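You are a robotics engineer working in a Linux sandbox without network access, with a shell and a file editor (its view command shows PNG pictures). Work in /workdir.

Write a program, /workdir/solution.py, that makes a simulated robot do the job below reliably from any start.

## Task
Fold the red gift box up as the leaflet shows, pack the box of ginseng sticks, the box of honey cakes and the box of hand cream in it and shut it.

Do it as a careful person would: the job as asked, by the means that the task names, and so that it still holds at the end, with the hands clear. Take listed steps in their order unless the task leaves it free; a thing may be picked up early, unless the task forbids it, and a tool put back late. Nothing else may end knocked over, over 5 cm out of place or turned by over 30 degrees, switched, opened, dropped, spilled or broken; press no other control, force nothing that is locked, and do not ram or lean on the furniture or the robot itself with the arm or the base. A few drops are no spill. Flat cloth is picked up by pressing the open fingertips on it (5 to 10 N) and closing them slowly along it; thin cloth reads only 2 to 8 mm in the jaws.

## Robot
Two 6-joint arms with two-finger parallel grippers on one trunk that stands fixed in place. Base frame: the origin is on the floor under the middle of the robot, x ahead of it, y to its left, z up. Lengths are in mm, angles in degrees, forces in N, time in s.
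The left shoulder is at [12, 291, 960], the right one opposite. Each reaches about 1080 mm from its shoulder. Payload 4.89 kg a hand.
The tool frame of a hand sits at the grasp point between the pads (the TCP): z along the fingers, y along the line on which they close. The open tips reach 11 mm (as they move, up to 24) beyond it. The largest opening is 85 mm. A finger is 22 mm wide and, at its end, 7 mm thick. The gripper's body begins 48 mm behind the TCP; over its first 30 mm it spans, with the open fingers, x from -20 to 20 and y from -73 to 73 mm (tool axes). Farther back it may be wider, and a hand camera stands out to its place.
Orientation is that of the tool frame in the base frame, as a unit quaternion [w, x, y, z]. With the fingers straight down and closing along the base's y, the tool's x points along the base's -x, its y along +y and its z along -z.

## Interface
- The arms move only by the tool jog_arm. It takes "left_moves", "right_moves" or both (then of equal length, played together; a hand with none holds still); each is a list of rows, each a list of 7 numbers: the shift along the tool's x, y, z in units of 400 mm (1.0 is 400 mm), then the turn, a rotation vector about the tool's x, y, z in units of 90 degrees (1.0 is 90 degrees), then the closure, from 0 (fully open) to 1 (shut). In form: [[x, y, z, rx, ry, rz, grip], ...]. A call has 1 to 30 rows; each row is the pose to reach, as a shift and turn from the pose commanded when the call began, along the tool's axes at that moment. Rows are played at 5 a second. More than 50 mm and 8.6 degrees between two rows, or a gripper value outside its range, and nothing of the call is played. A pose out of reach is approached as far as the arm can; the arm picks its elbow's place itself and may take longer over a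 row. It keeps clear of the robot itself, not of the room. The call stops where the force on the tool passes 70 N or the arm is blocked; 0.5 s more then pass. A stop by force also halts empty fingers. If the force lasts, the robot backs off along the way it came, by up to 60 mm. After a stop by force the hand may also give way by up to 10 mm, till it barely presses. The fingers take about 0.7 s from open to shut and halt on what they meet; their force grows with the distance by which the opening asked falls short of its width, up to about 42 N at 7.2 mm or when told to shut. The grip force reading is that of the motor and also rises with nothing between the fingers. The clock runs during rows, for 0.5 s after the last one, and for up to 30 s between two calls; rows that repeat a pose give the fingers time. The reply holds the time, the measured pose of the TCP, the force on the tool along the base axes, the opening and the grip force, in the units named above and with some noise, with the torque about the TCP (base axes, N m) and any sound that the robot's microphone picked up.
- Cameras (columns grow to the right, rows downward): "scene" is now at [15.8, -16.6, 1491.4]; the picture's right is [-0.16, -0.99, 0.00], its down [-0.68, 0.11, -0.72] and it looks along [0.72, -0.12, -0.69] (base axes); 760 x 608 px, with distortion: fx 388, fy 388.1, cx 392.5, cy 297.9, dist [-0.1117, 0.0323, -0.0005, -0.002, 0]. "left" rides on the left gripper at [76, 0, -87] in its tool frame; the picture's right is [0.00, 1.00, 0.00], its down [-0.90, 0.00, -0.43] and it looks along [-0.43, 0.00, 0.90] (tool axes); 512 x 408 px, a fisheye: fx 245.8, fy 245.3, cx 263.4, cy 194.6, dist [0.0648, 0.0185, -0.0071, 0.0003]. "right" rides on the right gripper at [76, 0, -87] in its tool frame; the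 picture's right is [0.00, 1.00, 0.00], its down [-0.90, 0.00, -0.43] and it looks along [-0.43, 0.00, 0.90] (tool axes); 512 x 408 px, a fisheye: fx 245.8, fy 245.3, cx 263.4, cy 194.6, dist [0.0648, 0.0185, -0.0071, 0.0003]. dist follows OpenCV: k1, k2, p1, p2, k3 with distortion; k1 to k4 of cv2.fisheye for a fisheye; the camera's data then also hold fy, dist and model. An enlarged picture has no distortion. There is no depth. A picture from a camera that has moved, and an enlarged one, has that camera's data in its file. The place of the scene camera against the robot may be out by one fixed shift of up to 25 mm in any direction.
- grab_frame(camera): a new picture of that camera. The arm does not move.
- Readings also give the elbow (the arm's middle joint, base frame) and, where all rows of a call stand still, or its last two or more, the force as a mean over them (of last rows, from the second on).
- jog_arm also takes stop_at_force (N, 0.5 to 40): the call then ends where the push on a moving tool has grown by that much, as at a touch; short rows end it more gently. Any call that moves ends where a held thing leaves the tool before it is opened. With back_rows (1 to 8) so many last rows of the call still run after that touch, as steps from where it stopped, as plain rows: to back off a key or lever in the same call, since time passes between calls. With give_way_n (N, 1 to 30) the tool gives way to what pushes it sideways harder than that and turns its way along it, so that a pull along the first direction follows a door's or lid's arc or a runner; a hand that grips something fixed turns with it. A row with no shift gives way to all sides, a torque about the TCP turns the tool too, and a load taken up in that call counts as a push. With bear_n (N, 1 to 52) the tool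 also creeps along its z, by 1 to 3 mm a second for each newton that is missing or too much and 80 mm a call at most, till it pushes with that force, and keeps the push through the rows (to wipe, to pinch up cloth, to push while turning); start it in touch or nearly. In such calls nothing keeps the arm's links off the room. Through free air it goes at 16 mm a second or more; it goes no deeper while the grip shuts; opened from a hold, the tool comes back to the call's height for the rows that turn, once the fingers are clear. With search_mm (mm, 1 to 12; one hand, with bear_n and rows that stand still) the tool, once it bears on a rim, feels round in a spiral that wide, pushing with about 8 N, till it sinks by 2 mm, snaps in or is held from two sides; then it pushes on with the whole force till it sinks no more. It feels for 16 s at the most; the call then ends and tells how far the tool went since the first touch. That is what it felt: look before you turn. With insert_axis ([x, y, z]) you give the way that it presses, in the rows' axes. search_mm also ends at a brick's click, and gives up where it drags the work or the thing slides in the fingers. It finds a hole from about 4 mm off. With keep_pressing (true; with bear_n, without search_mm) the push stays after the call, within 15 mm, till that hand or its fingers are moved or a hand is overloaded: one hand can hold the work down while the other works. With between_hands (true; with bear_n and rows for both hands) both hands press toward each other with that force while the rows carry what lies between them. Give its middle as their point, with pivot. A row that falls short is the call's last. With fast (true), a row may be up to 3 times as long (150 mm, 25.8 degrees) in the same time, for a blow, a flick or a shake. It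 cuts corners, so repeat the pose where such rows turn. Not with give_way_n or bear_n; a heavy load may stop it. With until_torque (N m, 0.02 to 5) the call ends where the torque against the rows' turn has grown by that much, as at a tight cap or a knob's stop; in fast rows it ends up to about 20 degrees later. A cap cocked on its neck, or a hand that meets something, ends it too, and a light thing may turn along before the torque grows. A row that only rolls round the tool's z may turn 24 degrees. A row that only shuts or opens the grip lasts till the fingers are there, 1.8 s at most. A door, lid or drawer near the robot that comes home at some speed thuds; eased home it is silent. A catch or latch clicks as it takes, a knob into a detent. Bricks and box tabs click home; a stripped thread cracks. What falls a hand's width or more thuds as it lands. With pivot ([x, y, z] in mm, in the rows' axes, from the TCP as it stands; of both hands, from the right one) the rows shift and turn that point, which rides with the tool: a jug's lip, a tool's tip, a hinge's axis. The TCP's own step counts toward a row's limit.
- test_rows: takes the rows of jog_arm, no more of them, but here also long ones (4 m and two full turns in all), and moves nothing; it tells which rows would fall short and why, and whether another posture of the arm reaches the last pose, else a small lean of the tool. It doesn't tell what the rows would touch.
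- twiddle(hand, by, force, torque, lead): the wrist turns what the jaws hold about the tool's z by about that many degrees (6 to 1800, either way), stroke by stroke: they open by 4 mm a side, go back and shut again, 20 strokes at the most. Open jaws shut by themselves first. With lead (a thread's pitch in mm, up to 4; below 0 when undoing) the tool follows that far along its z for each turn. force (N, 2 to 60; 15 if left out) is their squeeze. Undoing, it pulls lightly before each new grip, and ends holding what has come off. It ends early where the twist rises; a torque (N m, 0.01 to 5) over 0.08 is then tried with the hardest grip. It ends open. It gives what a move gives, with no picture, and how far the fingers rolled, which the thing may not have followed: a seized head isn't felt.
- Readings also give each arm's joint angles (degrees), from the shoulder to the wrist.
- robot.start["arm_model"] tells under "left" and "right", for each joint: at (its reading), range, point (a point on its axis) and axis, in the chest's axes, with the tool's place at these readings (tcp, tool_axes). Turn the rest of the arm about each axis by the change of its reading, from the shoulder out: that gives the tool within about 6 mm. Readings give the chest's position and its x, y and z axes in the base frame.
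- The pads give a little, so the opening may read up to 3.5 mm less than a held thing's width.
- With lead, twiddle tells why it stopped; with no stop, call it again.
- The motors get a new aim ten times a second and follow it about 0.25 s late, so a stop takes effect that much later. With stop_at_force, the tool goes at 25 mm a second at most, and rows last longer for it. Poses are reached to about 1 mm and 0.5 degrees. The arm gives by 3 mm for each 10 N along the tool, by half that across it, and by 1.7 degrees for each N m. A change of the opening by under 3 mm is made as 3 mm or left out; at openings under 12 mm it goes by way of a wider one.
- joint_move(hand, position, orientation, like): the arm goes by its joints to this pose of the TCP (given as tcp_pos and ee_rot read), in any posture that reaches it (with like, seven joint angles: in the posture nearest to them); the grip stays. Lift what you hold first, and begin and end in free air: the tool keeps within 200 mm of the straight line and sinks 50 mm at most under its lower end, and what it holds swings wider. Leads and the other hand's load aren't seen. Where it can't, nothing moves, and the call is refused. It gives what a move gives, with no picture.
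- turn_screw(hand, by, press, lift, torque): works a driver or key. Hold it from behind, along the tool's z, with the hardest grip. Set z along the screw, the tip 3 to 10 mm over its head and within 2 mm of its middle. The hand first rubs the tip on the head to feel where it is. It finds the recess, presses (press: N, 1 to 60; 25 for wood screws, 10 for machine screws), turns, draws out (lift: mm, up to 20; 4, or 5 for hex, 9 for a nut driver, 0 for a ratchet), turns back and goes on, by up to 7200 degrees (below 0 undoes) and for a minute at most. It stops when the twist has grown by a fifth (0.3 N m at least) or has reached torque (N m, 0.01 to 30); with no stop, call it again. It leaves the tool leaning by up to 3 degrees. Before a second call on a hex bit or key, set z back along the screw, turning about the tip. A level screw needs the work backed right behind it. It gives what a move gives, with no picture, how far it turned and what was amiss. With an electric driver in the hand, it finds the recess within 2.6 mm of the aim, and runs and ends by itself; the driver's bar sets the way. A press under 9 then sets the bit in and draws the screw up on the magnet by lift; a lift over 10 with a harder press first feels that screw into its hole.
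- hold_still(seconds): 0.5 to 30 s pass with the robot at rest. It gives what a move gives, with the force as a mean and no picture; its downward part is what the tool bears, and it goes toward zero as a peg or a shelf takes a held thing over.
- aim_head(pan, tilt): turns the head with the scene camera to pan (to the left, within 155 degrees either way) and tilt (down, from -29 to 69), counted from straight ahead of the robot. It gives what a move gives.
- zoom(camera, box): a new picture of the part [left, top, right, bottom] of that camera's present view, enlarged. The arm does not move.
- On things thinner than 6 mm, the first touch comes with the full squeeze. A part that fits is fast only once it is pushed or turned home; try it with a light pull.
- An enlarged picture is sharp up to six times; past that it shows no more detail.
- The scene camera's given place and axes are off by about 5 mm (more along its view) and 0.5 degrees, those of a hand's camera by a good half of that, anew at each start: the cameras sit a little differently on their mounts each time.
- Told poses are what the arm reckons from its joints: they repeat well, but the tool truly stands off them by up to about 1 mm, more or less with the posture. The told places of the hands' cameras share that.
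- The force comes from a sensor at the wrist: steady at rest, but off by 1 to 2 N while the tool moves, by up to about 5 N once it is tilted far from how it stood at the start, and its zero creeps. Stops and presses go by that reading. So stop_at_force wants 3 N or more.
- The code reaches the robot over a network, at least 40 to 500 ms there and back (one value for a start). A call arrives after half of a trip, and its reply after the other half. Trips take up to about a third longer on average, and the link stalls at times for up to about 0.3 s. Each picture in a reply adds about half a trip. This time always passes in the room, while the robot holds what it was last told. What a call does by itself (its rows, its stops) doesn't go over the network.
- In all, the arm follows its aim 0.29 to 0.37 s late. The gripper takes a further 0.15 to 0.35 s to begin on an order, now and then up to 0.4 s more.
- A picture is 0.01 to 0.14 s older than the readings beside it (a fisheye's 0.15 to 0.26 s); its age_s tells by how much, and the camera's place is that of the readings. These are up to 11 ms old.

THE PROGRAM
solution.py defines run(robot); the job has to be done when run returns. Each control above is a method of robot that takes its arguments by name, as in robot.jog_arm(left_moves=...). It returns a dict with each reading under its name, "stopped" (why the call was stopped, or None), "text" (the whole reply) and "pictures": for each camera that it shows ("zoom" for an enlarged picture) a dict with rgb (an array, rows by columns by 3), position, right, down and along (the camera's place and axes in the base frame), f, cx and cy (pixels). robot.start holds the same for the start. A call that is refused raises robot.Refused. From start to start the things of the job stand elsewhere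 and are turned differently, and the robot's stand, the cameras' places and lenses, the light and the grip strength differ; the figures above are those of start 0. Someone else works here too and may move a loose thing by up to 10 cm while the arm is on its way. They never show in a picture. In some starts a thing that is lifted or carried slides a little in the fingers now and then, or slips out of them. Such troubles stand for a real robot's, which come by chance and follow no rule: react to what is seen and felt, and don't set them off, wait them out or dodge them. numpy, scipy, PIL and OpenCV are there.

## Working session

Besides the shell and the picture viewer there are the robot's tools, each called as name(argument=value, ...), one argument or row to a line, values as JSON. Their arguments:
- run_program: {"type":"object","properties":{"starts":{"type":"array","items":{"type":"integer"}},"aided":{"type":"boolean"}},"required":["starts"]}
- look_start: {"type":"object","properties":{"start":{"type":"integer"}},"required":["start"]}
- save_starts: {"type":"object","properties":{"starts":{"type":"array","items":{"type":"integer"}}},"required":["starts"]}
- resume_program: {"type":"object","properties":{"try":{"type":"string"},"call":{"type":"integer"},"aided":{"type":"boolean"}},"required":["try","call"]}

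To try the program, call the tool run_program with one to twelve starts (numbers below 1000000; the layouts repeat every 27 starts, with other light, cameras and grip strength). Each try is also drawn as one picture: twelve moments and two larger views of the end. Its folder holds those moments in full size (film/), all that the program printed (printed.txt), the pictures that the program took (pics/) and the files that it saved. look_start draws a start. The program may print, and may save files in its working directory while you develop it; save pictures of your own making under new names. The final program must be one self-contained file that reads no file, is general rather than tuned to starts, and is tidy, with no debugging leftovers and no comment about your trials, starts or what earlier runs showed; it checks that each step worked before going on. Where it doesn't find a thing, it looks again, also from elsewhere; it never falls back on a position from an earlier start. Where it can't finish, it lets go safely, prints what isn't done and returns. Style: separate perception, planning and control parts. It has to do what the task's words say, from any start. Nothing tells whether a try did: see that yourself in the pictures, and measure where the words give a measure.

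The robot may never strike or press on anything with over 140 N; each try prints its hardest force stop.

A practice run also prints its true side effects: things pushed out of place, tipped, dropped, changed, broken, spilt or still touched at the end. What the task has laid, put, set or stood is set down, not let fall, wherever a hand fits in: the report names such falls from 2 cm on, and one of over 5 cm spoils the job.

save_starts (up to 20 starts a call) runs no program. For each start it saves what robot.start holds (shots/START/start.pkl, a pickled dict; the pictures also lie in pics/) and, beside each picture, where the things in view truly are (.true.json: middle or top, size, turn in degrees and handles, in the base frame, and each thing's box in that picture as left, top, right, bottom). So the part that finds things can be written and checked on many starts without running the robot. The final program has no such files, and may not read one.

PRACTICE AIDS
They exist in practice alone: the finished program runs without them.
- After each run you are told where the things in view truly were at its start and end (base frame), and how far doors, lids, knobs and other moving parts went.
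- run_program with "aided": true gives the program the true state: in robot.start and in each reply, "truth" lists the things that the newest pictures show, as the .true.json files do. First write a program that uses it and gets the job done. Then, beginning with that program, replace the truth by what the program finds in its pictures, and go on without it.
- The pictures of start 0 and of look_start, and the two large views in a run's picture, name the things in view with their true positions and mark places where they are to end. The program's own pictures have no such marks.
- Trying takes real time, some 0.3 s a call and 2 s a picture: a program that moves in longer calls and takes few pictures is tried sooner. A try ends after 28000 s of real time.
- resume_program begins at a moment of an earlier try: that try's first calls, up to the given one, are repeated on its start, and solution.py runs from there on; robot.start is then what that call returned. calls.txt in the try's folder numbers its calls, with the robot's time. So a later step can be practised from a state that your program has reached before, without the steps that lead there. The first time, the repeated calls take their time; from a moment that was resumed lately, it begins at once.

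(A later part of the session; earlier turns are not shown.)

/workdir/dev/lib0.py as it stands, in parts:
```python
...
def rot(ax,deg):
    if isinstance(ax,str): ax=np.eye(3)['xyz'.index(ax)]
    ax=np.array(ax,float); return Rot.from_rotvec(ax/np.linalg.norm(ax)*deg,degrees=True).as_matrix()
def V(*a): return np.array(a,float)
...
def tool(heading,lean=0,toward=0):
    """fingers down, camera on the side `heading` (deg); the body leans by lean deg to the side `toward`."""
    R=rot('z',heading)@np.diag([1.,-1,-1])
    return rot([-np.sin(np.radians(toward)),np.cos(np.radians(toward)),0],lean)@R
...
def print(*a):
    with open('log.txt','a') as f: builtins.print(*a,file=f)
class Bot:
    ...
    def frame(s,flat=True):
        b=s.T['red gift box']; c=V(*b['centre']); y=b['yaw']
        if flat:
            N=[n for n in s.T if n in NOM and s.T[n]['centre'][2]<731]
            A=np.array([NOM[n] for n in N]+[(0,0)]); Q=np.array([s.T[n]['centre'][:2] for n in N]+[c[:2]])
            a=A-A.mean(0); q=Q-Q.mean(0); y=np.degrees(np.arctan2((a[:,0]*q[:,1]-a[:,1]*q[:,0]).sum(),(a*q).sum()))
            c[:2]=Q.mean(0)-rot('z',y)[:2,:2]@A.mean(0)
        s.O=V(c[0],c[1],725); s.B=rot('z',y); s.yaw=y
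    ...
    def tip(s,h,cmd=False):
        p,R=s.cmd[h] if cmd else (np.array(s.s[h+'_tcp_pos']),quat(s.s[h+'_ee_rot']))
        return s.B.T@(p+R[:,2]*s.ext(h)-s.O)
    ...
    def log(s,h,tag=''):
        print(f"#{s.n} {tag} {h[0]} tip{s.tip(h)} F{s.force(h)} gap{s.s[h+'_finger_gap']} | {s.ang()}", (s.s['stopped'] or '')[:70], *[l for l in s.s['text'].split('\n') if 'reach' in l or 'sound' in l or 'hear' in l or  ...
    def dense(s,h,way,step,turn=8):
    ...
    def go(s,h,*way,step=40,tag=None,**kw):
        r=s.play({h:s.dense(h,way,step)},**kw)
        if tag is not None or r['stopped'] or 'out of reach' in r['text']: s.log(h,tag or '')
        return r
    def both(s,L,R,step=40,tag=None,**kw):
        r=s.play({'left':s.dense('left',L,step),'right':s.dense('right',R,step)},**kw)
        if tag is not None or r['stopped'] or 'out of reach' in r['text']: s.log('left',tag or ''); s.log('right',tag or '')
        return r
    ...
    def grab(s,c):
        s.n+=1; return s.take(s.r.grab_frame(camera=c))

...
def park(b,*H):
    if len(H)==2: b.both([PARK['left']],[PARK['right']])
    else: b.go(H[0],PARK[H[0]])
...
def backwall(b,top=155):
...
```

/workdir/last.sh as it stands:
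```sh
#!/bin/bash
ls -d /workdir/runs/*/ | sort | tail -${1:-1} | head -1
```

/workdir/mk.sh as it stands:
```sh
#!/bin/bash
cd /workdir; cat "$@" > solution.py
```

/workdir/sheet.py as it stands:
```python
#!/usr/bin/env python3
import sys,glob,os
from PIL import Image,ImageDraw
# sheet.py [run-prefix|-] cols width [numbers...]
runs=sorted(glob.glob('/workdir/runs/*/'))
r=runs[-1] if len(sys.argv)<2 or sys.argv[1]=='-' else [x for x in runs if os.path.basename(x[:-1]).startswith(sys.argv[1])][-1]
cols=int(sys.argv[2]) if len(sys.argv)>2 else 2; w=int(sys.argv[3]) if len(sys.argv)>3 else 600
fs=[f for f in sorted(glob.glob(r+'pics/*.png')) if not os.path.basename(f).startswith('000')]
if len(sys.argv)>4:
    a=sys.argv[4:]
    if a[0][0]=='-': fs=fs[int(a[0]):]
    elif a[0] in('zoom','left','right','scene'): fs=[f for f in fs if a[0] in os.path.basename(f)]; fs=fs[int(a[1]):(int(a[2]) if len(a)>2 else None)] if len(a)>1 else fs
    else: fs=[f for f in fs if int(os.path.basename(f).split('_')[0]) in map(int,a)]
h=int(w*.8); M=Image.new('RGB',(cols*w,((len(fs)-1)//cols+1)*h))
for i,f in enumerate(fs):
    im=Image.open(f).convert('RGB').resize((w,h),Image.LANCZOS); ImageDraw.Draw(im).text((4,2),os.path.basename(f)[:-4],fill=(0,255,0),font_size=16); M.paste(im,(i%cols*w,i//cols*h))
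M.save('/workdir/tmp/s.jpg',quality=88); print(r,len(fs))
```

```bash
cd /workdir; cat $(./last.sh)log.txt
```

```text
#2 down l tip[579.6  33.3  -0.1] F[0.1 0.3 0.2] gap0.0 |  box[716. -73.   1.] y-13 t0 
#2 down r tip[ 852.8 -179.     0.3] F[ 0.2 -0.2  0.1] gap0.0 |  box[716. -73.   1.] y-13 t0 
#4 slid l tip[656.9 216.8   2.6] F[-1.  -2.8  5.5] gap0.0 |  box[596. -15.   2.] y-47 t0 
#4 slid r tip[511.7 -97.3   2.9] F[-2.7 -3.7 10.3] gap0.0 |  box[596. -15.   2.] y-47 t0 
frame [595.7 -14.7 725. ] -47.26435093235209
#9 hold l tip[5.4 5.2 4.7] F[-3.   0.7 15.2] gap71.2 |  box[0.4 0.  1. ] y0 t0 
#10 SHORT r tip[118.9 195.2 107.8] F[ 0. -1.  0.] gap40.4 |  box[0.3 0.1 1. ] y0 t0  right hand out of reach, approached as far as the arm can: row 15 (row 15: joint 3 at its end (1 is at the shoulder); short by 25.0 mm and 6.0 degrees)
```

```bash
cd /workdir; R=$(./last.sh); ls $R/film $R/pics; cat $R/calls.txt; python3 - <<E
from PIL import Image
import glob
fs=sorted(glob.glob('$R/film/*.png')); print(Image.open(fs[0]).size)
E
```

```text
/workdir/runs/012_start0//film:
00_0s.png
01_6s.png
02_6s.png
03_13s.png
04_13s.png
05_18s.png
06_18s.png
07_19s.png
08_19s.png
09_25s.png
10_25s.png
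11_29s.png

/workdir/runs/012_start0//pics:
000_left.json
000_left.png
000_right.json
000_right.png
000_scene.json
000_scene.png
010_scene.json
010_scene.png
1 3.5 s jog_arm
2 5.8 s jog_arm
3 12.8 s jog_arm
4 14.6 s jog_arm
5 16.1 s jog_arm
6 18.5 s jog_arm
7 18.7 s grab_frame
8 22.6 s jog_arm
9 25.3 s jog_arm
10 29.4 s jog_arm
(640, 400)
```

View /workdir/runs/012_start0/film.png

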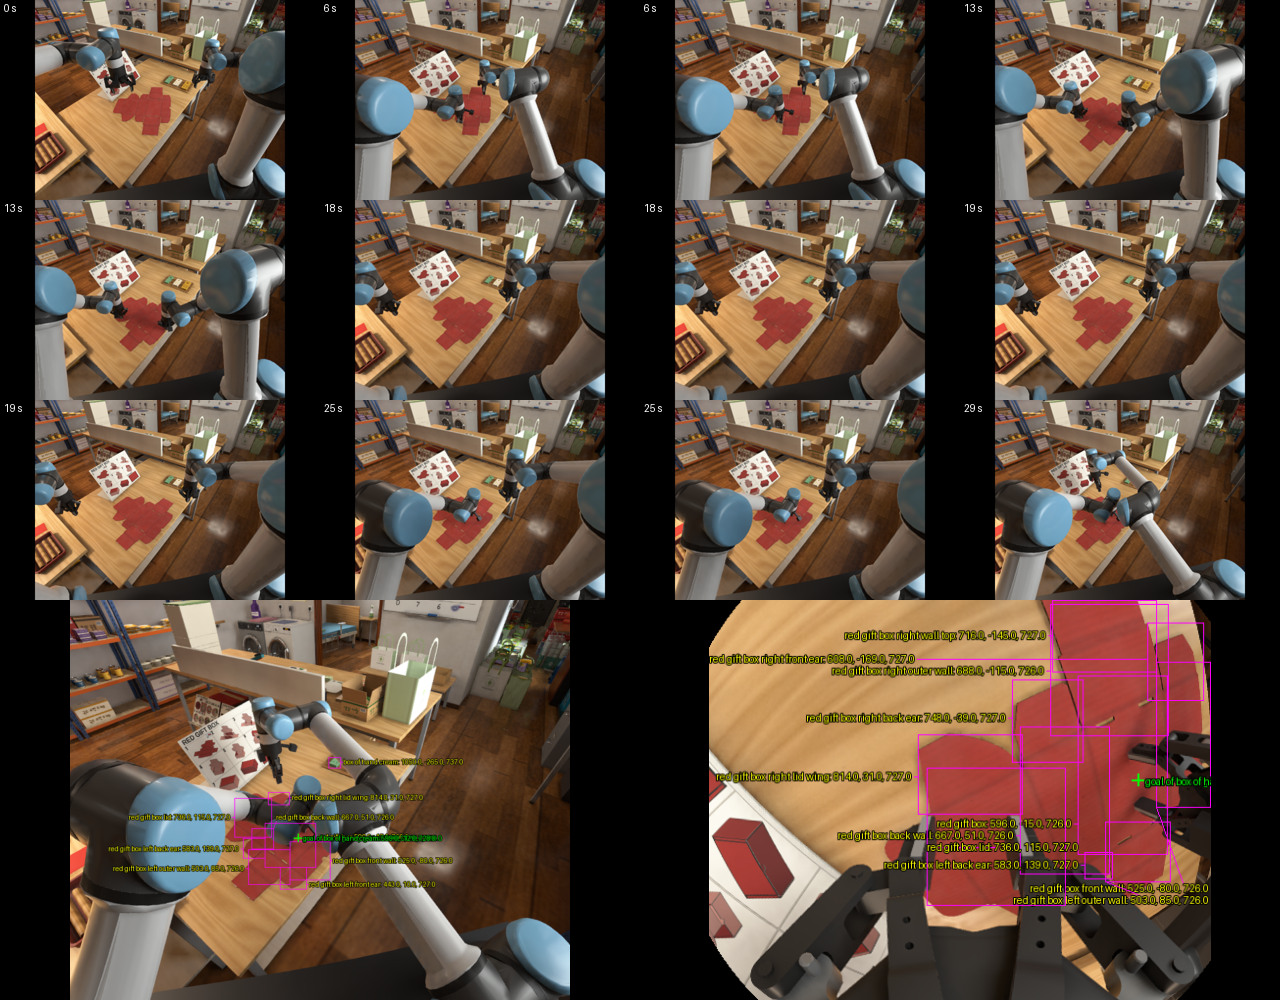

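```bash
cd /workdir; cat > dev/e5.py <<'E'
def run(robot):
    b=Bot(robot)
    b.frame(); y0=b.yaw; c0=b.O[:2].copy(); b.O=V(0,0,725); b.B=np.eye(3); b.yaw=0
    def P(s,c,y,z,k=1): return ((*(c+rot('z',y)[:2,:2]@V(156+k,-71.5-k)*s),z),tool(y-90),1)
    b.both([P(-1,c0,y0,120,12),P(-1,c0,y0,9,12)],[P(1,c0,y0,120,12),P(1,c0,y0,9,12)])
    b.both([P(-1,c0,y0,.3,12),P(-1,c0,y0,.3)],[P(1,c0,y0,.3,12),P(1,c0,y0,.3)],step=4,tag='down')
    b.grab('left'); b.grab('right')
    c1=V(560,0); c2=V(585,60); n=int(max(np.linalg.norm(c1-c0)/15,1))+1; m=int(abs(y0+90)/5)+1
    path=[(c0+(c1-c0)*k/n,y0) for k in range(1,n+1)]+[(c1,y0+(-90-y0)*k/m) for k in range(1,m+1)]+[(c1+(c2-c1)*k/6,-90) for k in range(1,7)]
    for i in range(0,len(path),3):
        p=path[i:i+3]; print(p[-1])
        b.both([P(-1,c,y,.3) for c,y in p],[P(1,c,y,.3) for c,y in p],tag='slid')
    b.grab('left'); b.grab('right')
E
./mk.sh dev/lib0.py dev/e5.py
```

```text
(no output)
```

run_program(
  starts=[0],
  aided=true,
)

```text
start 0: the program ran to its end; ended at 26 s after 18 calls; force stops 1, the hardest at 70 N; side effects: gift box front is still touched; gift box left dust is still touched; picture: runs/013_start0/film.png
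truly, at the start (base frame, mm): red gift box middle [716.0, -73.0, 726.0], turned -13.0 degrees; box of ginseng sticks middle [931.0, -406.0, 737.0], turned -40.0 degrees; red gift box inside top [717.0, -69.0, 728.0], turned -13.0 degrees; box of honey cakes middle [991.0, -335.0, 737.0], turned -40.0 degrees; box of hand cream middle [1050.0, -265.0, 737.0], turned -40.0 degrees; red gift box front wall middle [695.0, -167.0, 726.0], turned to 0.0 degrees (shut 90.0, open 0.0); red gift box left back ear middle [620.0, 47.0, 726.0], turned to 0.0 degrees (shut 90.0, open 0.0); red gift box left lid wing middle [647.0, 139.0, 726.0], turned to 0.0 degrees (shut 90.0, open 0.0); red gift box left front ear middle [577.0, -138.0, 726.0], turned to -0.0 degrees (shut 90.0, open 0.0); red gift box left wall top middle [544.0, -33.0, 726.0], turned to 0.0 degrees (shut 90.0, open 0.0); red gift box left inner wall middle [505.0, -24.0, 726.0], turned to 0.0 degrees (shut 90.0, open 0.0); red gift box left outer wall middle [584.0, -43.0, 726.0], turned to -0.0 degrees (shut 90.0, open 0.0); red gift box right front ear middle [813.0, -193.0, 726.0], turned to -0.0 degrees (shut 90.0, open 0.0); red gift box back wall middle [738.0, 21.0, 726.0], turned to -0.0 degrees (shut 90.0, open 0.0); red gift box lid middle [760.0, 113.0, 726.0], turned to -0.0 degrees (shut 90.0, open 0.0); red gift box tuck flap middle [780.0, 202.0, 726.0], turned to -0.0 degrees (shut 90.0, open 0.0)
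truly, at the end (base frame, mm): red gift box middle [591.0, -18.0, 727.0], turned -50.0 degrees; box of ginseng sticks middle [931.0, -406.0, 737.0], turned -40.0 degrees; red gift box inside top [594.0, -15.0, 728.0], turned -50.0 degrees; box of honey cakes middle [991.0, -335.0, 737.0], turned -40.0 degrees; box of hand cream middle [1050.0, -265.0, 737.0], turned -40.0 degrees; red gift box front wall middle [518.0, -80.0, 726.0], turned to -0.0 degrees (shut 90.0, open 0.0); red gift box left lid wing middle [662.0, 194.0, 726.0], turned to -0.0 degrees (shut 90.0, open 0.0); red gift box left back ear middle [585.0, 137.0, 727.0], turned to 0.1 degrees (shut 90.0, open 0.0); red gift box right front ear middle [597.0, -172.0, 727.0], turned to 0.1 degrees (shut 90.0, open 0.0); red gift box left front ear middle [440.0, 13.0, 727.0], turned to 0.1 degrees (shut 90.0, open 0.0); red gift box lid middle [737.0, 106.0, 726.0], turned to 0.0 degrees (shut 90.0, open 0.0); red gift box tuck flap middle [806.0, 165.0, 727.0], turned to 0.2 degrees (shut 90.0, open 0.0); red gift box right outer wall middle [679.0, -121.0, 727.0], turned to 0.0 degrees (shut 90.0, open 0.0); red gift box back wall middle [665.0, 45.0, 727.0], turned to -0.0 degrees (shut 90.0, open 0.0); red gift box left outer wall middle [503.0, 86.0, 727.0], turned to 0.0 degrees (shut 90.0, open 0.0); red gift box right wall top middle [705.0, -152.0, 727.0], turned to 0.1 degrees (shut 90.0, open 0.0)
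truly, parts that move: red gift box front wall turns from 90 (shut) to 0 (open) degrees: 0 at the start, -1.2 to 0 on the way, -0 at the end; red gift box left back ear turns from 90 (shut) to 0 (open) degrees: 0 at the start, 0 to 0.1 on the way, 0.1 at the end; red gift box left lid wing turns from 90 (shut) to 0 (open) degrees: 0 at the start, -0.1 to 0 on the way, -0 at the end; red gift box left front ear turns from 90 (shut) to 0 (open) degrees: -0 at the start, -0 to 0.1 on the way, 0.1 at the end; red gift box left wall top turns from 90 (shut) to 0 (open) degrees: 0 at the start, 0 to 0.1 on the way, 0.1 at the end; red gift box left inner wall turns from 90 (shut) to 0 (open) degrees: 0 at the start, 0 to 0 on the way, 0 at the end; red gift box left outer wall turns from 90 (shut) to 0 (open) degrees: -0 at the start, -0.2 to -0 on the way, 0 at the end; red gift box right front ear turns from 90 (shut) to 0 (open) degrees: -0 at the start, -0 to 0.1 on the way, 0.1 at the end
```

```bash
cd /workdir; cat $(./last.sh)log.txt; ./sheet.py - 2 500
```

```text
#2 down l tip[580.   32.6   0.2] F[-0.1  0.   0.2] gap0.0 |  box[716. -73.   1.] y-13 t0 
#2 down r tip[ 853.2 -179.4    0.1] F[ 0.   0.1 -0.4] gap0.0 |  box[716. -73.   1.] y-13 t0 
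(array([677.3, -54.8]), np.float64(-13.037802912363102))
#5 slid l tip[540.5  51.    0.6] F[ 0.1 -0.3  0. ] gap0.0 |  box[680. -56.   1.] y-13 t0 
#5 slid r tip[ 814.9 -160.8    1.8] F[ 0.6 -0.7  2.6] gap0.0 |  box[680. -56.   1.] y-13 t0 
(array([638.2, -36.6]), np.float64(-13.037802912363102))
#6 slid l tip[501.6  68.9   0.7] F[ 0.3 -0.4  0.3] gap0.0 |  box[663. -44.   2.] y-15 t0 
#6 slid r tip[ 775.8 -142.7    2.9] F[ 2.6 -1.1  5.8] gap0.0 |  box[663. -44.   2.] y-15 t0 
(array([599.1, -18.3]), np.float64(-13.037802912363102))
#7 slid l tip[462.1  87.8   0.8] F[ 0.3 -0.7  0.5] gap0.0 |  box[644. -32.   1.] y-16 t0 
#7 slid r tip[ 736.3 -124.7    2.8] F[ 3.1 -1.1  7. ] gap0.0 |  box[644. -32.   1.] y-16 t0 
(array([560.,   0.]), np.float64(-13.037802912363102))
#8 slid l tip[423.1 106.    0.5] F[ 0.2 -0.1 -0.2] gap0.0 |  box[625. -21.   2.] y-16 t0 
#8 slid r tip[ 697.6 -106.4    3. ] F[ 2.9 -1.5  6.4] gap0.0 |  box[625. -21.   2.] y-16 t0 
(array([560.,   0.]), np.float64(-27.46821486629502))
#9 slid l tip[454.  136.2  -0.1] F[ 0.1 -0.2  0. ] gap0.0 |  box[613. -34.   2.] y-22 t0 
#9 slid r tip[ 666.8 -135.1    2.8] F[1.3 2.1 5.5] gap0.0 |  box[613. -34.   2.] y-22 t0 
(array([560.,   0.]), np.float64(-41.89862682022694))
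#10 slid l tip[491.2 158.6  -0.1] F[-0.6 -0.4  0.2] gap0.0 |  box[601. -43.   1.] y-26 t0 
#10 slid r tip[ 628.8 -158.     2.8] F[2.5 1.3 8.2] gap0.0 |  box[601. -43.   1.] y-26 t0 
(array([560.,   0.]), np.float64(-56.32903877415886))
#11 slid l tip[533.1 170.6   0.2] F[-0.1 -0.3  0.2] gap0.0 |  box[587. -48.   1.] y-30 t0 
#11 slid r tip[ 588.1 -170.3    2.6] F[3.5 0.6 7. ] gap0.0 |  box[587. -48.   1.] y-30 t0 
(array([560.,   0.]), np.float64(-70.75945072809077))
#12 slid l tip[576.7 172.1   2.6] F[-3.4 -0.2  5.3] gap0.0 |  box[584. -51.   2.] y-39 t0 
#12 slid r tip[ 544.4 -171.6    2.9] F[2.7 0.  8.1] gap0.0 |  box[584. -51.   2.] y-39 t0 
(array([560.,   0.]), np.float64(-85.18986268202269))
#13 slid l tip[618.5 162.6   2.5] F[-3.9  1.   6.8] gap0.0 | F=-1 box[577. -53.   2.] y-46 t0 
#13 slid r tip[ 502.3 -163.     2.6] F[ 3.1 -2.7  7.7] gap0.0 | F=-1 box[577. -53.   2.] y-46 t0 
(array([568.3,  20. ]), -90)
#14 slid l tip[640.2 172.6   2.6] F[0.1 0.1 1.3] gap0.0 |  box[579. -42.   2.] y-49 t0 stopped in row 3 (right hand): the force on the tool passed its limit 
#14 slid r tip[ 493.4 -140.9    2.8] F[ 0.8 -1.3  2.4] gap0.0 |  box[579. -42.   2.] y-49 t0 stopped in row 3 (right hand): the force on the tool passed its limit 
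(array([580.8,  50. ]), -90)
#15 slid l tip[652.4 206.2   2.8] F[-0.5 -2.4  4.5] gap0.0 |  box[588. -24.   1.] y-49 t0 
#15 slid r tip[ 508.6 -106.7    2.8] F[-0.2 -2.2  7.9] gap0.0 |  box[588. -24.   1.] y-49 t0 
(array([585.,  60.]), -90)
#16 slid l tip[657.  215.8   2.5] F[-1.8 -2.6  5. ] gap0.0 |  box[591. -18.   2.] y-50 t0 
#16 slid r tip[512.3 -97.2   2.6] F[-1.6 -3.5  8. ] gap0.0 |  box[591. -18.   2.] y-50 t0 
/workdir/runs/013_start0/ 4
```

```bash
cd /workdir; cat > dev/e5.py <<'E'
def run(robot):
    b=Bot(robot)
    b.frame(); y0=b.yaw; c0=b.O[:2].copy(); b.O=V(0,0,725); b.B=np.eye(3); b.yaw=0
    def P(s,c,y,z,k=1): return ((*(c+rot('z',y)[:2,:2]@V(156+k,-71.5-k)*s),z),tool(y-90),1)
    b.both([P(-1,c0,y0,120,12),P(-1,c0,y0,9,12)],[P(1,c0,y0,120,12),P(1,c0,y0,9,12)])
    Z=-1.8
    b.both([P(-1,c0,y0,Z,12),P(-1,c0,y0,Z)],[P(1,c0,y0,Z,12),P(1,c0,y0,Z)],step=4,tag='down')
    way=[(c0,y0),(V(570,5),y0),(V(570,5),-65),(V(585,60),-90)]; path=[]
    for (ca,ya),(cb,yb) in zip(way,way[1:]):
        n=int(max(np.linalg.norm(cb-ca)/10,abs(yb-ya)/3.5))+1
        path+=[(ca+(cb-ca)*k/n,ya+(yb-ya)*k/n) for k in range(1,n+1)]
    for i in range(0,len(path),6):
        p=path[i:i+6]; print(p[-1])
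        b.both([P(-1,c,y,Z) for c,y in p],[P(1,c,y,Z) for c,y in p],tag='slid')
    c2=path[-1][0]
    b.both([P(-1,c2,-90,1,6),P(-1,c2,-90,60,6)],[P(1,c2,-90,1,6),P(1,c2,-90,60,6)])
    b.O=V(*c2,725); b.B=rot('z',-90); b.yaw=-90; park(b,'left','right')
    b.grab('scene'); b.frame(); print('frame',b.O,b.yaw,b.n)
    if abs(b.yaw+90)<5: backwall(b)
E
./mk.sh dev/lib0.py dev/e5.py
```

```text
(no output)
```

run_program(
  starts=[0],
  aided=true,
)

```text
start 0: the program ran to its end; ended at 23 s after 12 calls; force stops 4, the hardest at 70 N; side effects: none; picture: runs/014_start0/film.png
truly, at the start (base frame, mm): red gift box middle [716.0, -73.0, 726.0], turned -13.0 degrees; box of ginseng sticks middle [931.0, -406.0, 737.0], turned -40.0 degrees; red gift box inside top [717.0, -69.0, 728.0], turned -13.0 degrees; box of honey cakes middle [991.0, -335.0, 737.0], turned -40.0 degrees; box of hand cream middle [1050.0, -265.0, 737.0], turned -40.0 degrees; red gift box front wall middle [695.0, -167.0, 726.0], turned to 0.0 degrees (shut 90.0, open 0.0); red gift box left back ear middle [620.0, 47.0, 726.0], turned to 0.0 degrees (shut 90.0, open 0.0); red gift box left lid wing middle [647.0, 139.0, 726.0], turned to 0.0 degrees (shut 90.0, open 0.0); red gift box left front ear middle [577.0, -138.0, 726.0], turned to -0.0 degrees (shut 90.0, open 0.0); red gift box left wall top middle [544.0, -33.0, 726.0], turned to 0.0 degrees (shut 90.0, open 0.0); red gift box left inner wall middle [505.0, -24.0, 726.0], turned to 0.0 degrees (shut 90.0, open 0.0); red gift box left outer wall middle [584.0, -43.0, 726.0], turned to -0.0 degrees (shut 90.0, open 0.0); red gift box right front ear middle [813.0, -193.0, 726.0], turned to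 -0.0 degrees (shut 90.0, open 0.0); red gift box back wall middle [738.0, 21.0, 726.0], turned to -0.0 degrees (shut 90.0, open 0.0); red gift box lid middle [760.0, 113.0, 726.0], turned to -0.0 degrees (shut 90.0, open 0.0); red gift box tuck flap middle [780.0, 202.0, 726.0], turned to -0.0 degrees (shut 90.0, open 0.0)
truly, at the end (base frame, mm): red gift box middle [574.0, 24.0, 727.0], turned -71.0 degrees; box of ginseng sticks middle [931.0, -406.0, 737.0], turned -40.0 degrees; red gift box inside top [578.0, 25.0, 728.0], turned -71.0 degrees; box of honey cakes middle [991.0, -335.0, 737.0], turned -40.0 degrees; box of hand cream middle [1050.0, -265.0, 737.0], turned -40.0 degrees; red gift box right inner wall middle [645.0, -181.0, 727.0], turned to 0.0 degrees (shut 90.0, open 0.0); red gift box right front ear middle [524.0, -122.0, 727.0], turned to -0.0 degrees (shut 90.0, open 0.0); red gift box right wall top middle [632.0, -143.0, 727.0], turned to 0.1 degrees (shut 90.0, open 0.0); red gift box left inner wall middle [503.0, 229.0, 727.0], turned to 0.0 degrees (shut 90.0, open 0.0); red gift box right outer wall middle [619.0, -105.0, 727.0], turned to 0.0 degrees (shut 90.0, open 0.0); red gift box left wall top middle [517.0, 191.0, 727.0], turned to 0.1 degrees (shut 90.0, open 0.0); red gift box left back ear middle [625.0, 170.0, 727.0], turned to -0.0 degrees (shut 90.0, open 0.0); red gift box left outer wall middle [530.0, 153.0, 727.0], turned to -0.0 degrees (shut 90.0, open 0.0); red gift box left lid wing middle [717.0, 195.0, 727.0], turned to 0.1 degrees (shut 90.0, open 0.0); red gift box right back ear middle [704.0, -60.0, 727.0], turned to 0.2 degrees (shut 90.0, open 0.0); red gift box front wall middle [483.0, -7.0, 727.0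], turned to -0.0 degrees (shut 90.0, open 0.0)
truly, parts that move: red gift box front wall turns from 90 (shut) to 0 (open) degrees: 0 at the start, 0 to 0 on the way, -0 at the end; red gift box left back ear turns from 90 (shut) to 0 (open) degrees: 0 at the start, 0 to 0.1 on the way, -0 at the end; red gift box left lid wing turns from 90 (shut) to 0 (open) degrees: 0 at the start, 0 to 0.1 on the way, 0.1 at the end; red gift box left front ear turns from 90 (shut) to 0 (open) degrees: -0 at the start, -0 to -0 on the way, -0 at the end; red gift box left wall top turns from 90 (shut) to 0 (open) degrees: 0 at the start, 0 to 0.1 on the way, 0.1 at the end; red gift box left inner wall turns from 90 (shut) to 0 (open) degrees: 0 at the start, 0 to 0 on the way, 0 at the end; red gift box left outer wall turns from 90 (shut) to 0 (open) degrees: -0 at the start, -0 to -0 on the way, -0 at the end; red gift box right front ear turns from 90 (shut) to 0 (open) degrees: -0 at the start, -0 to 0.5 on the way, -0 at the end
```

```bash
cd /workdir; cat $(./last.sh)log.txt; ./sheet.py - 2 500
```

```text
#2 down l tip[579.2  33.4  -0.3] F[-1.7  3.2  5.7] gap0.0 |  box[716. -73.   1.] y-13 t0 
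#2 down r tip[ 853.1 -179.5   -0. ] F[-0.1 -2.9  4.3] gap0.0 |  box[716. -73.   1.] y-13 t0 
(array([664.8, -45.5]), np.float64(-13.037802912363102))
#3 slid l tip[529.1  59.9  -0.3] F[ 3.  -1.9  5.3] gap0.0 |  box[667. -47.   2.] y-13 t0 
#3 slid r tip[ 802.2 -152.4   -0. ] F[ 2.  -1.7  4.8] gap0.0 |  box[667. -47.   2.] y-13 t0 
(array([613.1, -18. ]), np.float64(-13.037802912363102))
#4 slid l tip[476.9  87.2  -0.3] F[ 3.3 -1.4  5.9] gap0.0 |  box[615. -19.   1.] y-13 t0 
#4 slid r tip[ 750.  -124.3    0.1] F[ 2.9 -1.4  5.2] gap0.0 |  box[615. -19.   1.] y-13 t0 
(array([570.,   5.]), np.float64(-16.501949384872226))
#5 slid l tip[438.  118.1  -0.3] F[-2.5 -4.1  6.7] gap0.0 |  box[569.   4.   1.] y-15 t0 
#5 slid r tip[ 700.  -107.4   -0.1] F[2.8 2.8 5.3] gap0.0 |  box[569.   4.   1.] y-15 t0 
(array([570.,   5.]), np.float64(-37.28682821992699))
#6 slid l tip[458.2 137.5  -0.1] F[0.5 0.7 1.6] gap0.0 |  box[568.   5.   1.] y-26 t0 stopped in row 5 (left hand): the force on the tool passed its limit a
#6 slid r tip[ 679.3 -127.7    0.1] F[-1.3 -0.6  1.7] gap0.0 |  box[568.   5.   1.] y-26 t0 stopped in row 5 (left hand): the force on the tool passed its limit a
(array([570.,   5.]), np.float64(-58.071707054981744))
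#7 slid l tip[491.3 157.8  -0.3] F[-0.5 -0.1  1.2] gap0.0 |  box[570.   6.   2.] y-38 t0 stopped in row 4 (left hand): the force on the tool passed its limit a
#7 slid r tip[ 649.  -147.1    0.1] F[-0.3 -0.2 -1.1] gap0.0 |  box[570.   6.   2.] y-38 t0 stopped in row 4 (left hand): the force on the tool passed its limit a
(array([577.5,  32.5]), -77.5)
#8 slid l tip[500.1 161.7  -0.1] F[-1.1  1.   0.8] gap0.0 |  box[570.   5.   1.] y-41 t0 stopped in row 3 (left hand): the force on the tool passed its limit a
#8 slid r tip[ 639.6 -151.4    0.7] F[-1.  -1.4  0.7] gap0.0 |  box[570.   5.   1.] y-41 t0 stopped in row 3 (left hand): the force on the tool passed its limit a
(array([585.,  60.]), -90.0)
#9 slid l tip[536.5 182.    0.4] F[-0.7  4.3  0.1] gap0.0 |  box[568.  14.   2.] y-55 t0 stopped in row 4 (left hand): the force on the tool passed its limit a
#9 slid r tip[ 591.1 -144.     3. ] F[-0.2 -3.9  8.1] gap0.0 |  box[568.  14.   2.] y-55 t0 stopped in row 4 (left hand): the force on the tool passed its limit a
frame [574.3  24.  725. ] -70.95945853060726 12
/workdir/runs/014_start0/ 1
```

```bash
cd /workdir; sed -i "s/(s.s\['stopped'\] or '')\[:70\]/(s.s['stopped'] or '')[:200]/" dev/lib0.py; cat > dev/e6.py <<'E'
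def run(robot):
    b=Bot(robot)
    b.O=V(0,0,725); b.B=np.eye(3); b.yaw=0
    def trial(tag,p0,p1,y0,y1,Z,lean=0,tw=0,g=1):
        R0=tool(y0-90,lean,y0+tw)
        b.go('left',((*p0,30),R0,g),((*p0,6),R0,g)); b.go('left',((*p0,Z),R0),step=4,tag=tag+' down')
        r=b.go('left',*[((*(V(*p0)+(V(*p1)-V(*p0))*k/7),Z),tool(y0+(y1-y0)*k/7-90,lean,y0+(y1-y0)*k/7+tw)) for k in range(1,8)],tag=tag)
        if r['stopped']: print(r['text'][:600])
        t=b.tip('left'); b.go('left',((t[0],t[1],30),None))
    A=(400,120); Bb=(450,170)
    trial('rot only',A,A,-16,-40,-1.8)
    trial('move only',A,Bb,-16,-16,-1.8)
    trial('both',A,Bb,-16,-40,-1.8)
    trial('both lean',A,Bb,-16,-40,-1.5,2,45)
    trial('both light',A,Bb,-16,-40,-.7)
    trial('back',Bb,A,-40,-16,-1.8)
E
./mk.sh dev/lib0.py dev/e6.py
```

```text
(no output)
```

run_program(
  starts=[0],
  aided=true,
)

```text
start 0: the program ran to its end; ended at 40 s after 24 calls; force stops 3, the hardest at 70 N; side effects: none; picture: runs/015_start0/film.png
truly, at the start (base frame, mm): red gift box middle [716.0, -73.0, 726.0], turned -13.0 degrees; box of ginseng sticks middle [931.0, -406.0, 737.0], turned -40.0 degrees; red gift box inside top [717.0, -69.0, 728.0], turned -13.0 degrees; box of honey cakes middle [991.0, -335.0, 737.0], turned -40.0 degrees; box of hand cream middle [1050.0, -265.0, 737.0], turned -40.0 degrees; red gift box front wall middle [695.0, -167.0, 726.0], turned to 0.0 degrees (shut 90.0, open 0.0); red gift box left back ear middle [620.0, 47.0, 726.0], turned to 0.0 degrees (shut 90.0, open 0.0); red gift box left lid wing middle [647.0, 139.0, 726.0], turned to 0.0 degrees (shut 90.0, open 0.0); red gift box left front ear middle [577.0, -138.0, 726.0], turned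 to -0.0 degrees (shut 90.0, open 0.0); red gift box left wall top middle [544.0, -33.0, 726.0], turned to 0.0 degrees (shut 90.0, open 0.0); red gift box left inner wall middle [505.0, -24.0, 726.0], turned to 0.0 degrees (shut 90.0, open 0.0); red gift box left outer wall middle [584.0, -43.0, 726.0], turned to -0.0 degrees (shut 90.0, open 0.0); red gift box right front ear middle [813.0, -193.0, 726.0], turned to -0.0 degrees (shut 90.0, open 0.0); red gift box back wall middle [738.0, 21.0, 726.0], turned to -0.0 degrees (shut 90.0, open 0.0); red gift box lid middle [760.0, 113.0, 726.0], turned to -0.0 degrees (shut 90.0, open 0.0); red gift box tuck flap middle [780.0, 202.0, 726.0], turned to -0.0 degrees (shut 90.0, open 0.0)
truly, at the end (base frame, mm): red gift box middle [716.0, -73.0, 726.0], turned -13.0 degrees; box of ginseng sticks middle [931.0, -406.0, 737.0], turned -40.0 degrees; red gift box inside top [717.0, -69.0, 728.0], turned -13.0 degrees; box of honey cakes middle [991.0, -335.0, 737.0], turned -40.0 degrees; box of hand cream middle [1050.0, -265.0, 737.0], turned -40.0 degrees; red gift box left inner wall middle [505.0, -24.0, 726.0], turned to 0.0 degrees (shut 90.0, open 0.0); red gift box left wall top middle [544.0, -33.0, 726.0], turned to 0.0 degrees (shut 90.0, open 0.0); red gift box left back ear middle [620.0, 47.0, 726.0], turned to 0.0 degrees (shut 90.0, open 0.0); red gift box left outer wall middle [584.0, -43.0, 726.0], turned to -0.0 degrees (shut 90.0, open 0.0); red gift box left lid wing middle [647.0, 139.0, 726.0], turned to 0.0 degrees (shut 90.0, open 0.0); red gift box left front ear middle [577.0, -138.0, 726.0], turned to -0.0 degrees (shut 90.0, open 0.0); red gift box front wall middle [695.0, -167.0,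 726.0], turned to 0.0 degrees (shut 90.0, open 0.0); red gift box back wall middle [738.0, 21.0, 726.0], turned to -0.0 degrees (shut 90.0, open 0.0); red gift box right front ear middle [813.0, -193.0, 726.0], turned to -0.0 degrees (shut 90.0, open 0.0); red gift box lid middle [760.0, 113.0, 726.0], turned to -0.0 degrees (shut 90.0, open 0.0); red gift box tuck flap middle [780.0, 202.0, 726.0], turned to -0.0 degrees (shut 90.0, open 0.0)
truly, parts that move: red gift box front wall turns from 90 (shut) to 0 (open) degrees: 0 at the start, 0 to 0 on the way, 0 at the end; red gift box left back ear turns from 90 (shut) to 0 (open) degrees: 0 at the start, 0 to 0 on the way, 0 at the end; red gift box left lid wing turns from 90 (shut) to 0 (open) degrees: 0 at the start, 0 to 0 on the way, 0 at the end; red gift box left front ear turns from 90 (shut) to 0 (open) degrees: -0 at the start, -0 to -0 on the way, -0 at the end; red gift box left wall top turns from 90 (shut) to 0 (open) degrees: 0 at the start, 0 to 0 on the way, 0 at the end; red gift box left inner wall turns from 90 (shut) to 0 (open) degrees: 0 at the start, 0 to 0 on the way, 0 at the end; red gift box left outer wall turns from 90 (shut) to 0 (open) degrees: -0 at the start, -0 to -0 on the way, -0 at the end; red gift box right front ear turns from 90 (shut) to 0 (open) degrees: -0 at the start, -0 to -0 on the way, -0 at the end
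```

```bash
cd /workdir; cat $(./last.sh)log.txt
```

```text
#2 rot only down l tip[399.7 120.1  -0.1] F[-0.7  0.2  4.2] gap0.0 |  box[716. -73.   1.] y-13 t0 
#3 rot only l tip[399.5 119.6  -0.1] F[-0.3  0.   3.5] gap0.0 |  box[716. -73.   1.] y-13 t0 
#6 move only down l tip[399.8 119.6  -0.2] F[-0.4 -0.1  3.3] gap0.0 |  box[716. -73.   1.] y-13 t0 
#7 move only l tip[433.9 153.9  -0.4] F[-0.4  0.1  1.8] gap0.0 |  box[716. -73.   1.] y-13 t0 stopped in row 7 (left hand): the force on the tool passed its limit at 70 N (the readings are from after the stop); the commanded pose is now the measured one
time_s: 13.3
left_tcp_pos: [433.9, 153.9, 748.8]
left_ee_rot: [-0.001, -0.602, 0.799, 0.0]
left_contact_force: [-0.4, 0.1, 1.8]
left_moment: [0.04, 0.02, 0.01]
left_finger_gap: 0.0
left_gripper_force: 33.9
left_joint angles: [18.4, 24.3, 0.0, 130.9, 155.2, 89.9, 92.4]
left_elbow: [224.1, 358.0, 1347.0]
right_tcp_pos: [633.9, -396.3, 964.1]
right_ee_rot: [0.0, 0.0, 1.0, 0.0]
right_contact_force: [0.1, 0.5, 0.0]
right_moment: [-0.08, 0.04, -0.02]
right_finger_gap: 85.2
right_gripper_force: 0.1
right_joint angles: [-11.1, 14.1, 0.0, 101.0, 115.1, 90.0, -11.1]
right_elbow: [163.0, -432.9, 1372.0]

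#10 both down l tip[400.2 120.4  -0.5] F[-0.7  0.2  4. ] gap0.0 |  box[716. -73.   1.] y-13 t0 
#11 both l tip[432.5 152.7  -0.1] F[0.3 0.4 2. ] gap0.0 |  box[716. -73.   1.] y-13 t0 stopped in row 7 (left hand): the force on the tool passed its limit at 70 N (the readings are from after the stop); the commanded pose is now the measured one
time_s: 19.4
left_tcp_pos: [432.6, 152.7, 749.1]
left_ee_rot: [-0.002, -0.489, 0.872, 0.001]
left_contact_force: [0.3, 0.4, 2.0]
left_moment: [0.01, -0.02, -0.01]
left_finger_gap: 0.0
left_gripper_force: 33.3
left_joint angles: [18.6, 24.3, 0.0, 130.8, 154.9, 89.8, 77.2]
left_elbow: [224.0, 358.0, 1347.0]
right_tcp_pos: [633.9, -396.3, 964.1]
right_ee_rot: [0.0, 0.0, 1.0, 0.0]
right_contact_force: [0.1, 0.0, -0.5]
right_moment: [0.01, 0.02, -0.02]
right_finger_gap: 85.2
right_gripper_force: 0.0
right_joint angles: [-11.1, 14.1, 0.0, 101.0, 115.1, 90.0, -11.1]
right_elbow: [163.0, -432.9, 1372.
#14 both lean down l tip[400.1 120.    0.1] F[-1.9 -0.2  3.9] gap0.0 |  box[716. -73.   1.] y-13 t0 
#15 both lean l tip[448.4 168.5   0.1] F[-1.3 -1.2  2.8] gap0.0 |  box[716. -73.   1.] y-13 t0 stopped in row 7 (left hand): the force on the tool passed its limit at 70 N (the readings are from after the stop); the commanded pose is now the measured one
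time_s: 25.8
left_tcp_pos: [449.3, 168.5, 749.3]
left_ee_rot: [-0.017, -0.428, 0.904, 0.007]
left_contact_force: [-1.3, -1.2, 2.8]
left_moment: [0.01, -0.02, 0.03]
left_finger_gap: 0.0
left_gripper_force: 33.9
left_joint angles: [15.7, 24.7, 0.0, 129.0, 151.7, 89.3, 66.4]
left_elbow: [229.0, 364.9, 1345.9]
right_tcp_pos: [633.8, -396.3, 964.2]
right_ee_rot: [0.0, 0.0, 1.0, 0.0]
right_contact_force: [-0.1, 0.1, -0.2]
right_moment: [-0.02, -0.01, -0.01]
right_finger_gap: 85.2
right_gripper_force: 0.1
right_joint angles: [-11.1, 14.1, 0.0, 101.0, 115.1, 90.0, -11.1]
right_elbow: [163.0, -432.9, 1
#18 both light down l tip[399.3 119.9  -0.3] F[ 0.1 -0.4  0.5] gap0.0 |  box[716. -73.   1.] y-13 t0 
#19 both light l tip[449.9 169.7  -0. ] F[-0.1 -0.3  0.3] gap0.0 |  box[716. -73.   1.] y-13 t0 
#22 back down l tip[450.1 169.5  -0.2] F[-0.3 -0.3  2.8] gap0.0 |  box[716. -73.   1.] y-13 t0 
#23 back l tip[400.1 119.8  -0.1] F[1.1 1.3 3.6] gap0.0 |  box[716. -73.   1.] y-13 t0 
```

```bash
cd /workdir
cat > dev/e5.py <<'E'
def run(robot):
    b=Bot(robot)
    b.frame(); y0=b.yaw; c0=b.O[:2].copy(); b.O=V(0,0,725); b.B=np.eye(3); b.yaw=0
    def P(s,c,y,z,k=1): return ((*(c+rot('z',y)[:2,:2]@V(156+k,-71.5-k)*s),z),tool(y-90),1)
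    b.both([P(-1,c0,y0,120,12),P(-1,c0,y0,9,12)],[P(1,c0,y0,120,12),P(1,c0,y0,9,12)])
    Z=-.8
    b.both([P(-1,c0,y0,Z,12),P(-1,c0,y0,Z)],[P(1,c0,y0,Z,12),P(1,c0,y0,Z)],step=4,tag='down')
    way=[(c0,y0),(V(570,5),y0),(V(570,5),-65),(V(585,60),-90)]; path=[]
    for (ca,ya),(cb,yb) in zip(way,way[1:]):
        n=int(max(np.linalg.norm(cb-ca)/6,abs(yb-ya)/1.8))+1
        path+=[(ca+(cb-ca)*k/n,ya+(yb-ya)*k/n) for k in range(1,n+1)]
    for i in range(0,len(path),10):
        p=path[i:i+10]; print(p[-1])
        b.both([P(-1,c,y,Z) for c,y in p],[P(1,c,y,Z) for c,y in p],tag='slid')
    c2=path[-1][0]
    b.both([P(-1,c2,-90,1,6),P(-1,c2,-90,60,6)],[P(1,c2,-90,1,6),P(1,c2,-90,60,6)])
    b.O=V(*c2,725); b.B=rot('z',-90); b.yaw=-90; park(b,'left','right')
    b.grab('scene'); b.frame(); print('frame',b.O,b.yaw,b.n)
    if abs(b.yaw+90)<5: backwall(b)
E
./mk.sh dev/lib0.py dev/e5.py
```

```text
(no output)
```

run_program(
  starts=[0],
  aided=true,
)

```text
start 0: the program ran to its end; ended at 90 s after 40 calls; force stops 0; side effects: none; picture: runs/016_start0/film.png
truly, at the start (base frame, mm): red gift box middle [716.0, -73.0, 726.0], turned -13.0 degrees; box of ginseng sticks middle [931.0, -406.0, 737.0], turned -40.0 degrees; red gift box inside top [717.0, -69.0, 728.0], turned -13.0 degrees; box of honey cakes middle [991.0, -335.0, 737.0], turned -40.0 degrees; box of hand cream middle [1050.0, -265.0, 737.0], turned -40.0 degrees; red gift box front wall middle [695.0, -167.0, 726.0], turned to 0.0 degrees (shut 90.0, open 0.0); red gift box left back ear middle [620.0, 47.0, 726.0], turned to 0.0 degrees (shut 90.0, open 0.0); red gift box left lid wing middle [647.0, 139.0, 726.0], turned to 0.0 degrees (shut 90.0, open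 0.0); red gift box left front ear middle [577.0, -138.0, 726.0], turned to -0.0 degrees (shut 90.0, open 0.0); red gift box left wall top middle [544.0, -33.0, 726.0], turned to 0.0 degrees (shut 90.0, open 0.0); red gift box left inner wall middle [505.0, -24.0, 726.0], turned to 0.0 degrees (shut 90.0, open 0.0); red gift box left outer wall middle [584.0, -43.0, 726.0], turned to -0.0 degrees (shut 90.0, open 0.0); red gift box right front ear middle [813.0, -193.0, 726.0], turned to -0.0 degrees (shut 90.0, open 0.0); red gift box back wall middle [738.0, 21.0, 726.0], turned to -0.0 degrees (shut 90.0, open 0.0); red gift box lid middle [760.0, 113.0, 726.0], turned to -0.0 degrees (shut 90.0, open 0.0); red gift box tuck flap middle [780.0, 202.0, 726.0], turned to -0.0 degrees (shut 90.0, open 0.0)
truly, at the end (base frame, mm): red gift box middle [581.0, 60.0, 726.0], turned -89.0 degrees; box of ginseng sticks middle [931.0, -406.0, 737.0], turned -40.0 degrees; red gift box inside top [585.0, 60.0, 728.0], turned -89.0 degrees; box of honey cakes middle [991.0, -335.0, 737.0], turned -40.0 degrees; box of hand cream middle [1050.0, -265.0, 737.0], turned -40.0 degrees; red gift box left inner wall middle [578.0, 277.0, 727.0], turned to 0.1 degrees (shut 90.0, open 0.0); red gift box left wall top middle [579.0, 237.0, 727.0], turned to -0.1 degrees (shut 90.0, open 0.0); red gift box left outer wall middle [579.0, 196.0, 727.0], turned to 0.0 degrees (shut 90.0, open 0.0); red gift box left back ear middle [675.0, 183.0, 727.0], turned to 0.2 degrees (shut 90.0, open 0.0); red gift box left front ear middle [484.0, 180.0, 727.0], turned to 0.0 degrees (shut 90.0, open 0.0); red gift box left lid wing middle [771.0, 178.0, 727.0], turned to -0.1 degrees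 (shut 90.0, open 0.0); red gift box front wall middle [485.0, 59.0, 727.0], turned to 0.2 degrees (shut 90.0, open 0.0); red gift box back wall middle [678.0, 61.0, 727.0], turned to 0.6 degrees (shut 90.0, open 0.0); red gift box right inner wall middle [584.0, -157.0, 727.0], turned to -0.0 degrees (shut 90.0, open 0.0); red gift box right wall top middle [583.0, -117.0, 727.0], turned to 0.0 degrees (shut 90.0, open 0.0); red gift box right back ear middle [678.0, -60.0, 727.0], turned to 0.0 degrees (shut 90.0, open 0.0)
truly, parts that move: red gift box front wall turns from 90 (shut) to 0 (open) degrees: 0 at the start, 0 to 0.2 on the way, 0.2 at the end; red gift box left back ear turns from 90 (shut) to 0 (open) degrees: 0 at the start, 0 to 0.2 on the way, 0.2 at the end; red gift box left lid wing turns from 90 (shut) to 0 (open) degrees: 0 at the start, -0.1 to 0 on the way, -0.1 at the end; red gift box left front ear turns from 90 (shut) to 0 (open) degrees: -0 at the start, -0 to -0 on the way, 0 at the end; red gift box left wall top turns from 90 (shut) to 0 (open) degrees: 0 at the start, -0.1 to 0 on the way, -0.1 at the end; red gift box left inner wall turns from 90 (shut) to 0 (open) degrees: 0 at the start, 0 to 0.1 on the way, 0.1 at the end; red gift box left outer wall turns from 90 (shut) to 0 (open) degrees: -0 at the start, -0 to 0.2 on the way, 0 at the end; red gift box right front ear turns from 90 (shut) to 0 (open) degrees: -0 at the start, -0 to 0.1 on the way, 0.1 at the end
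```

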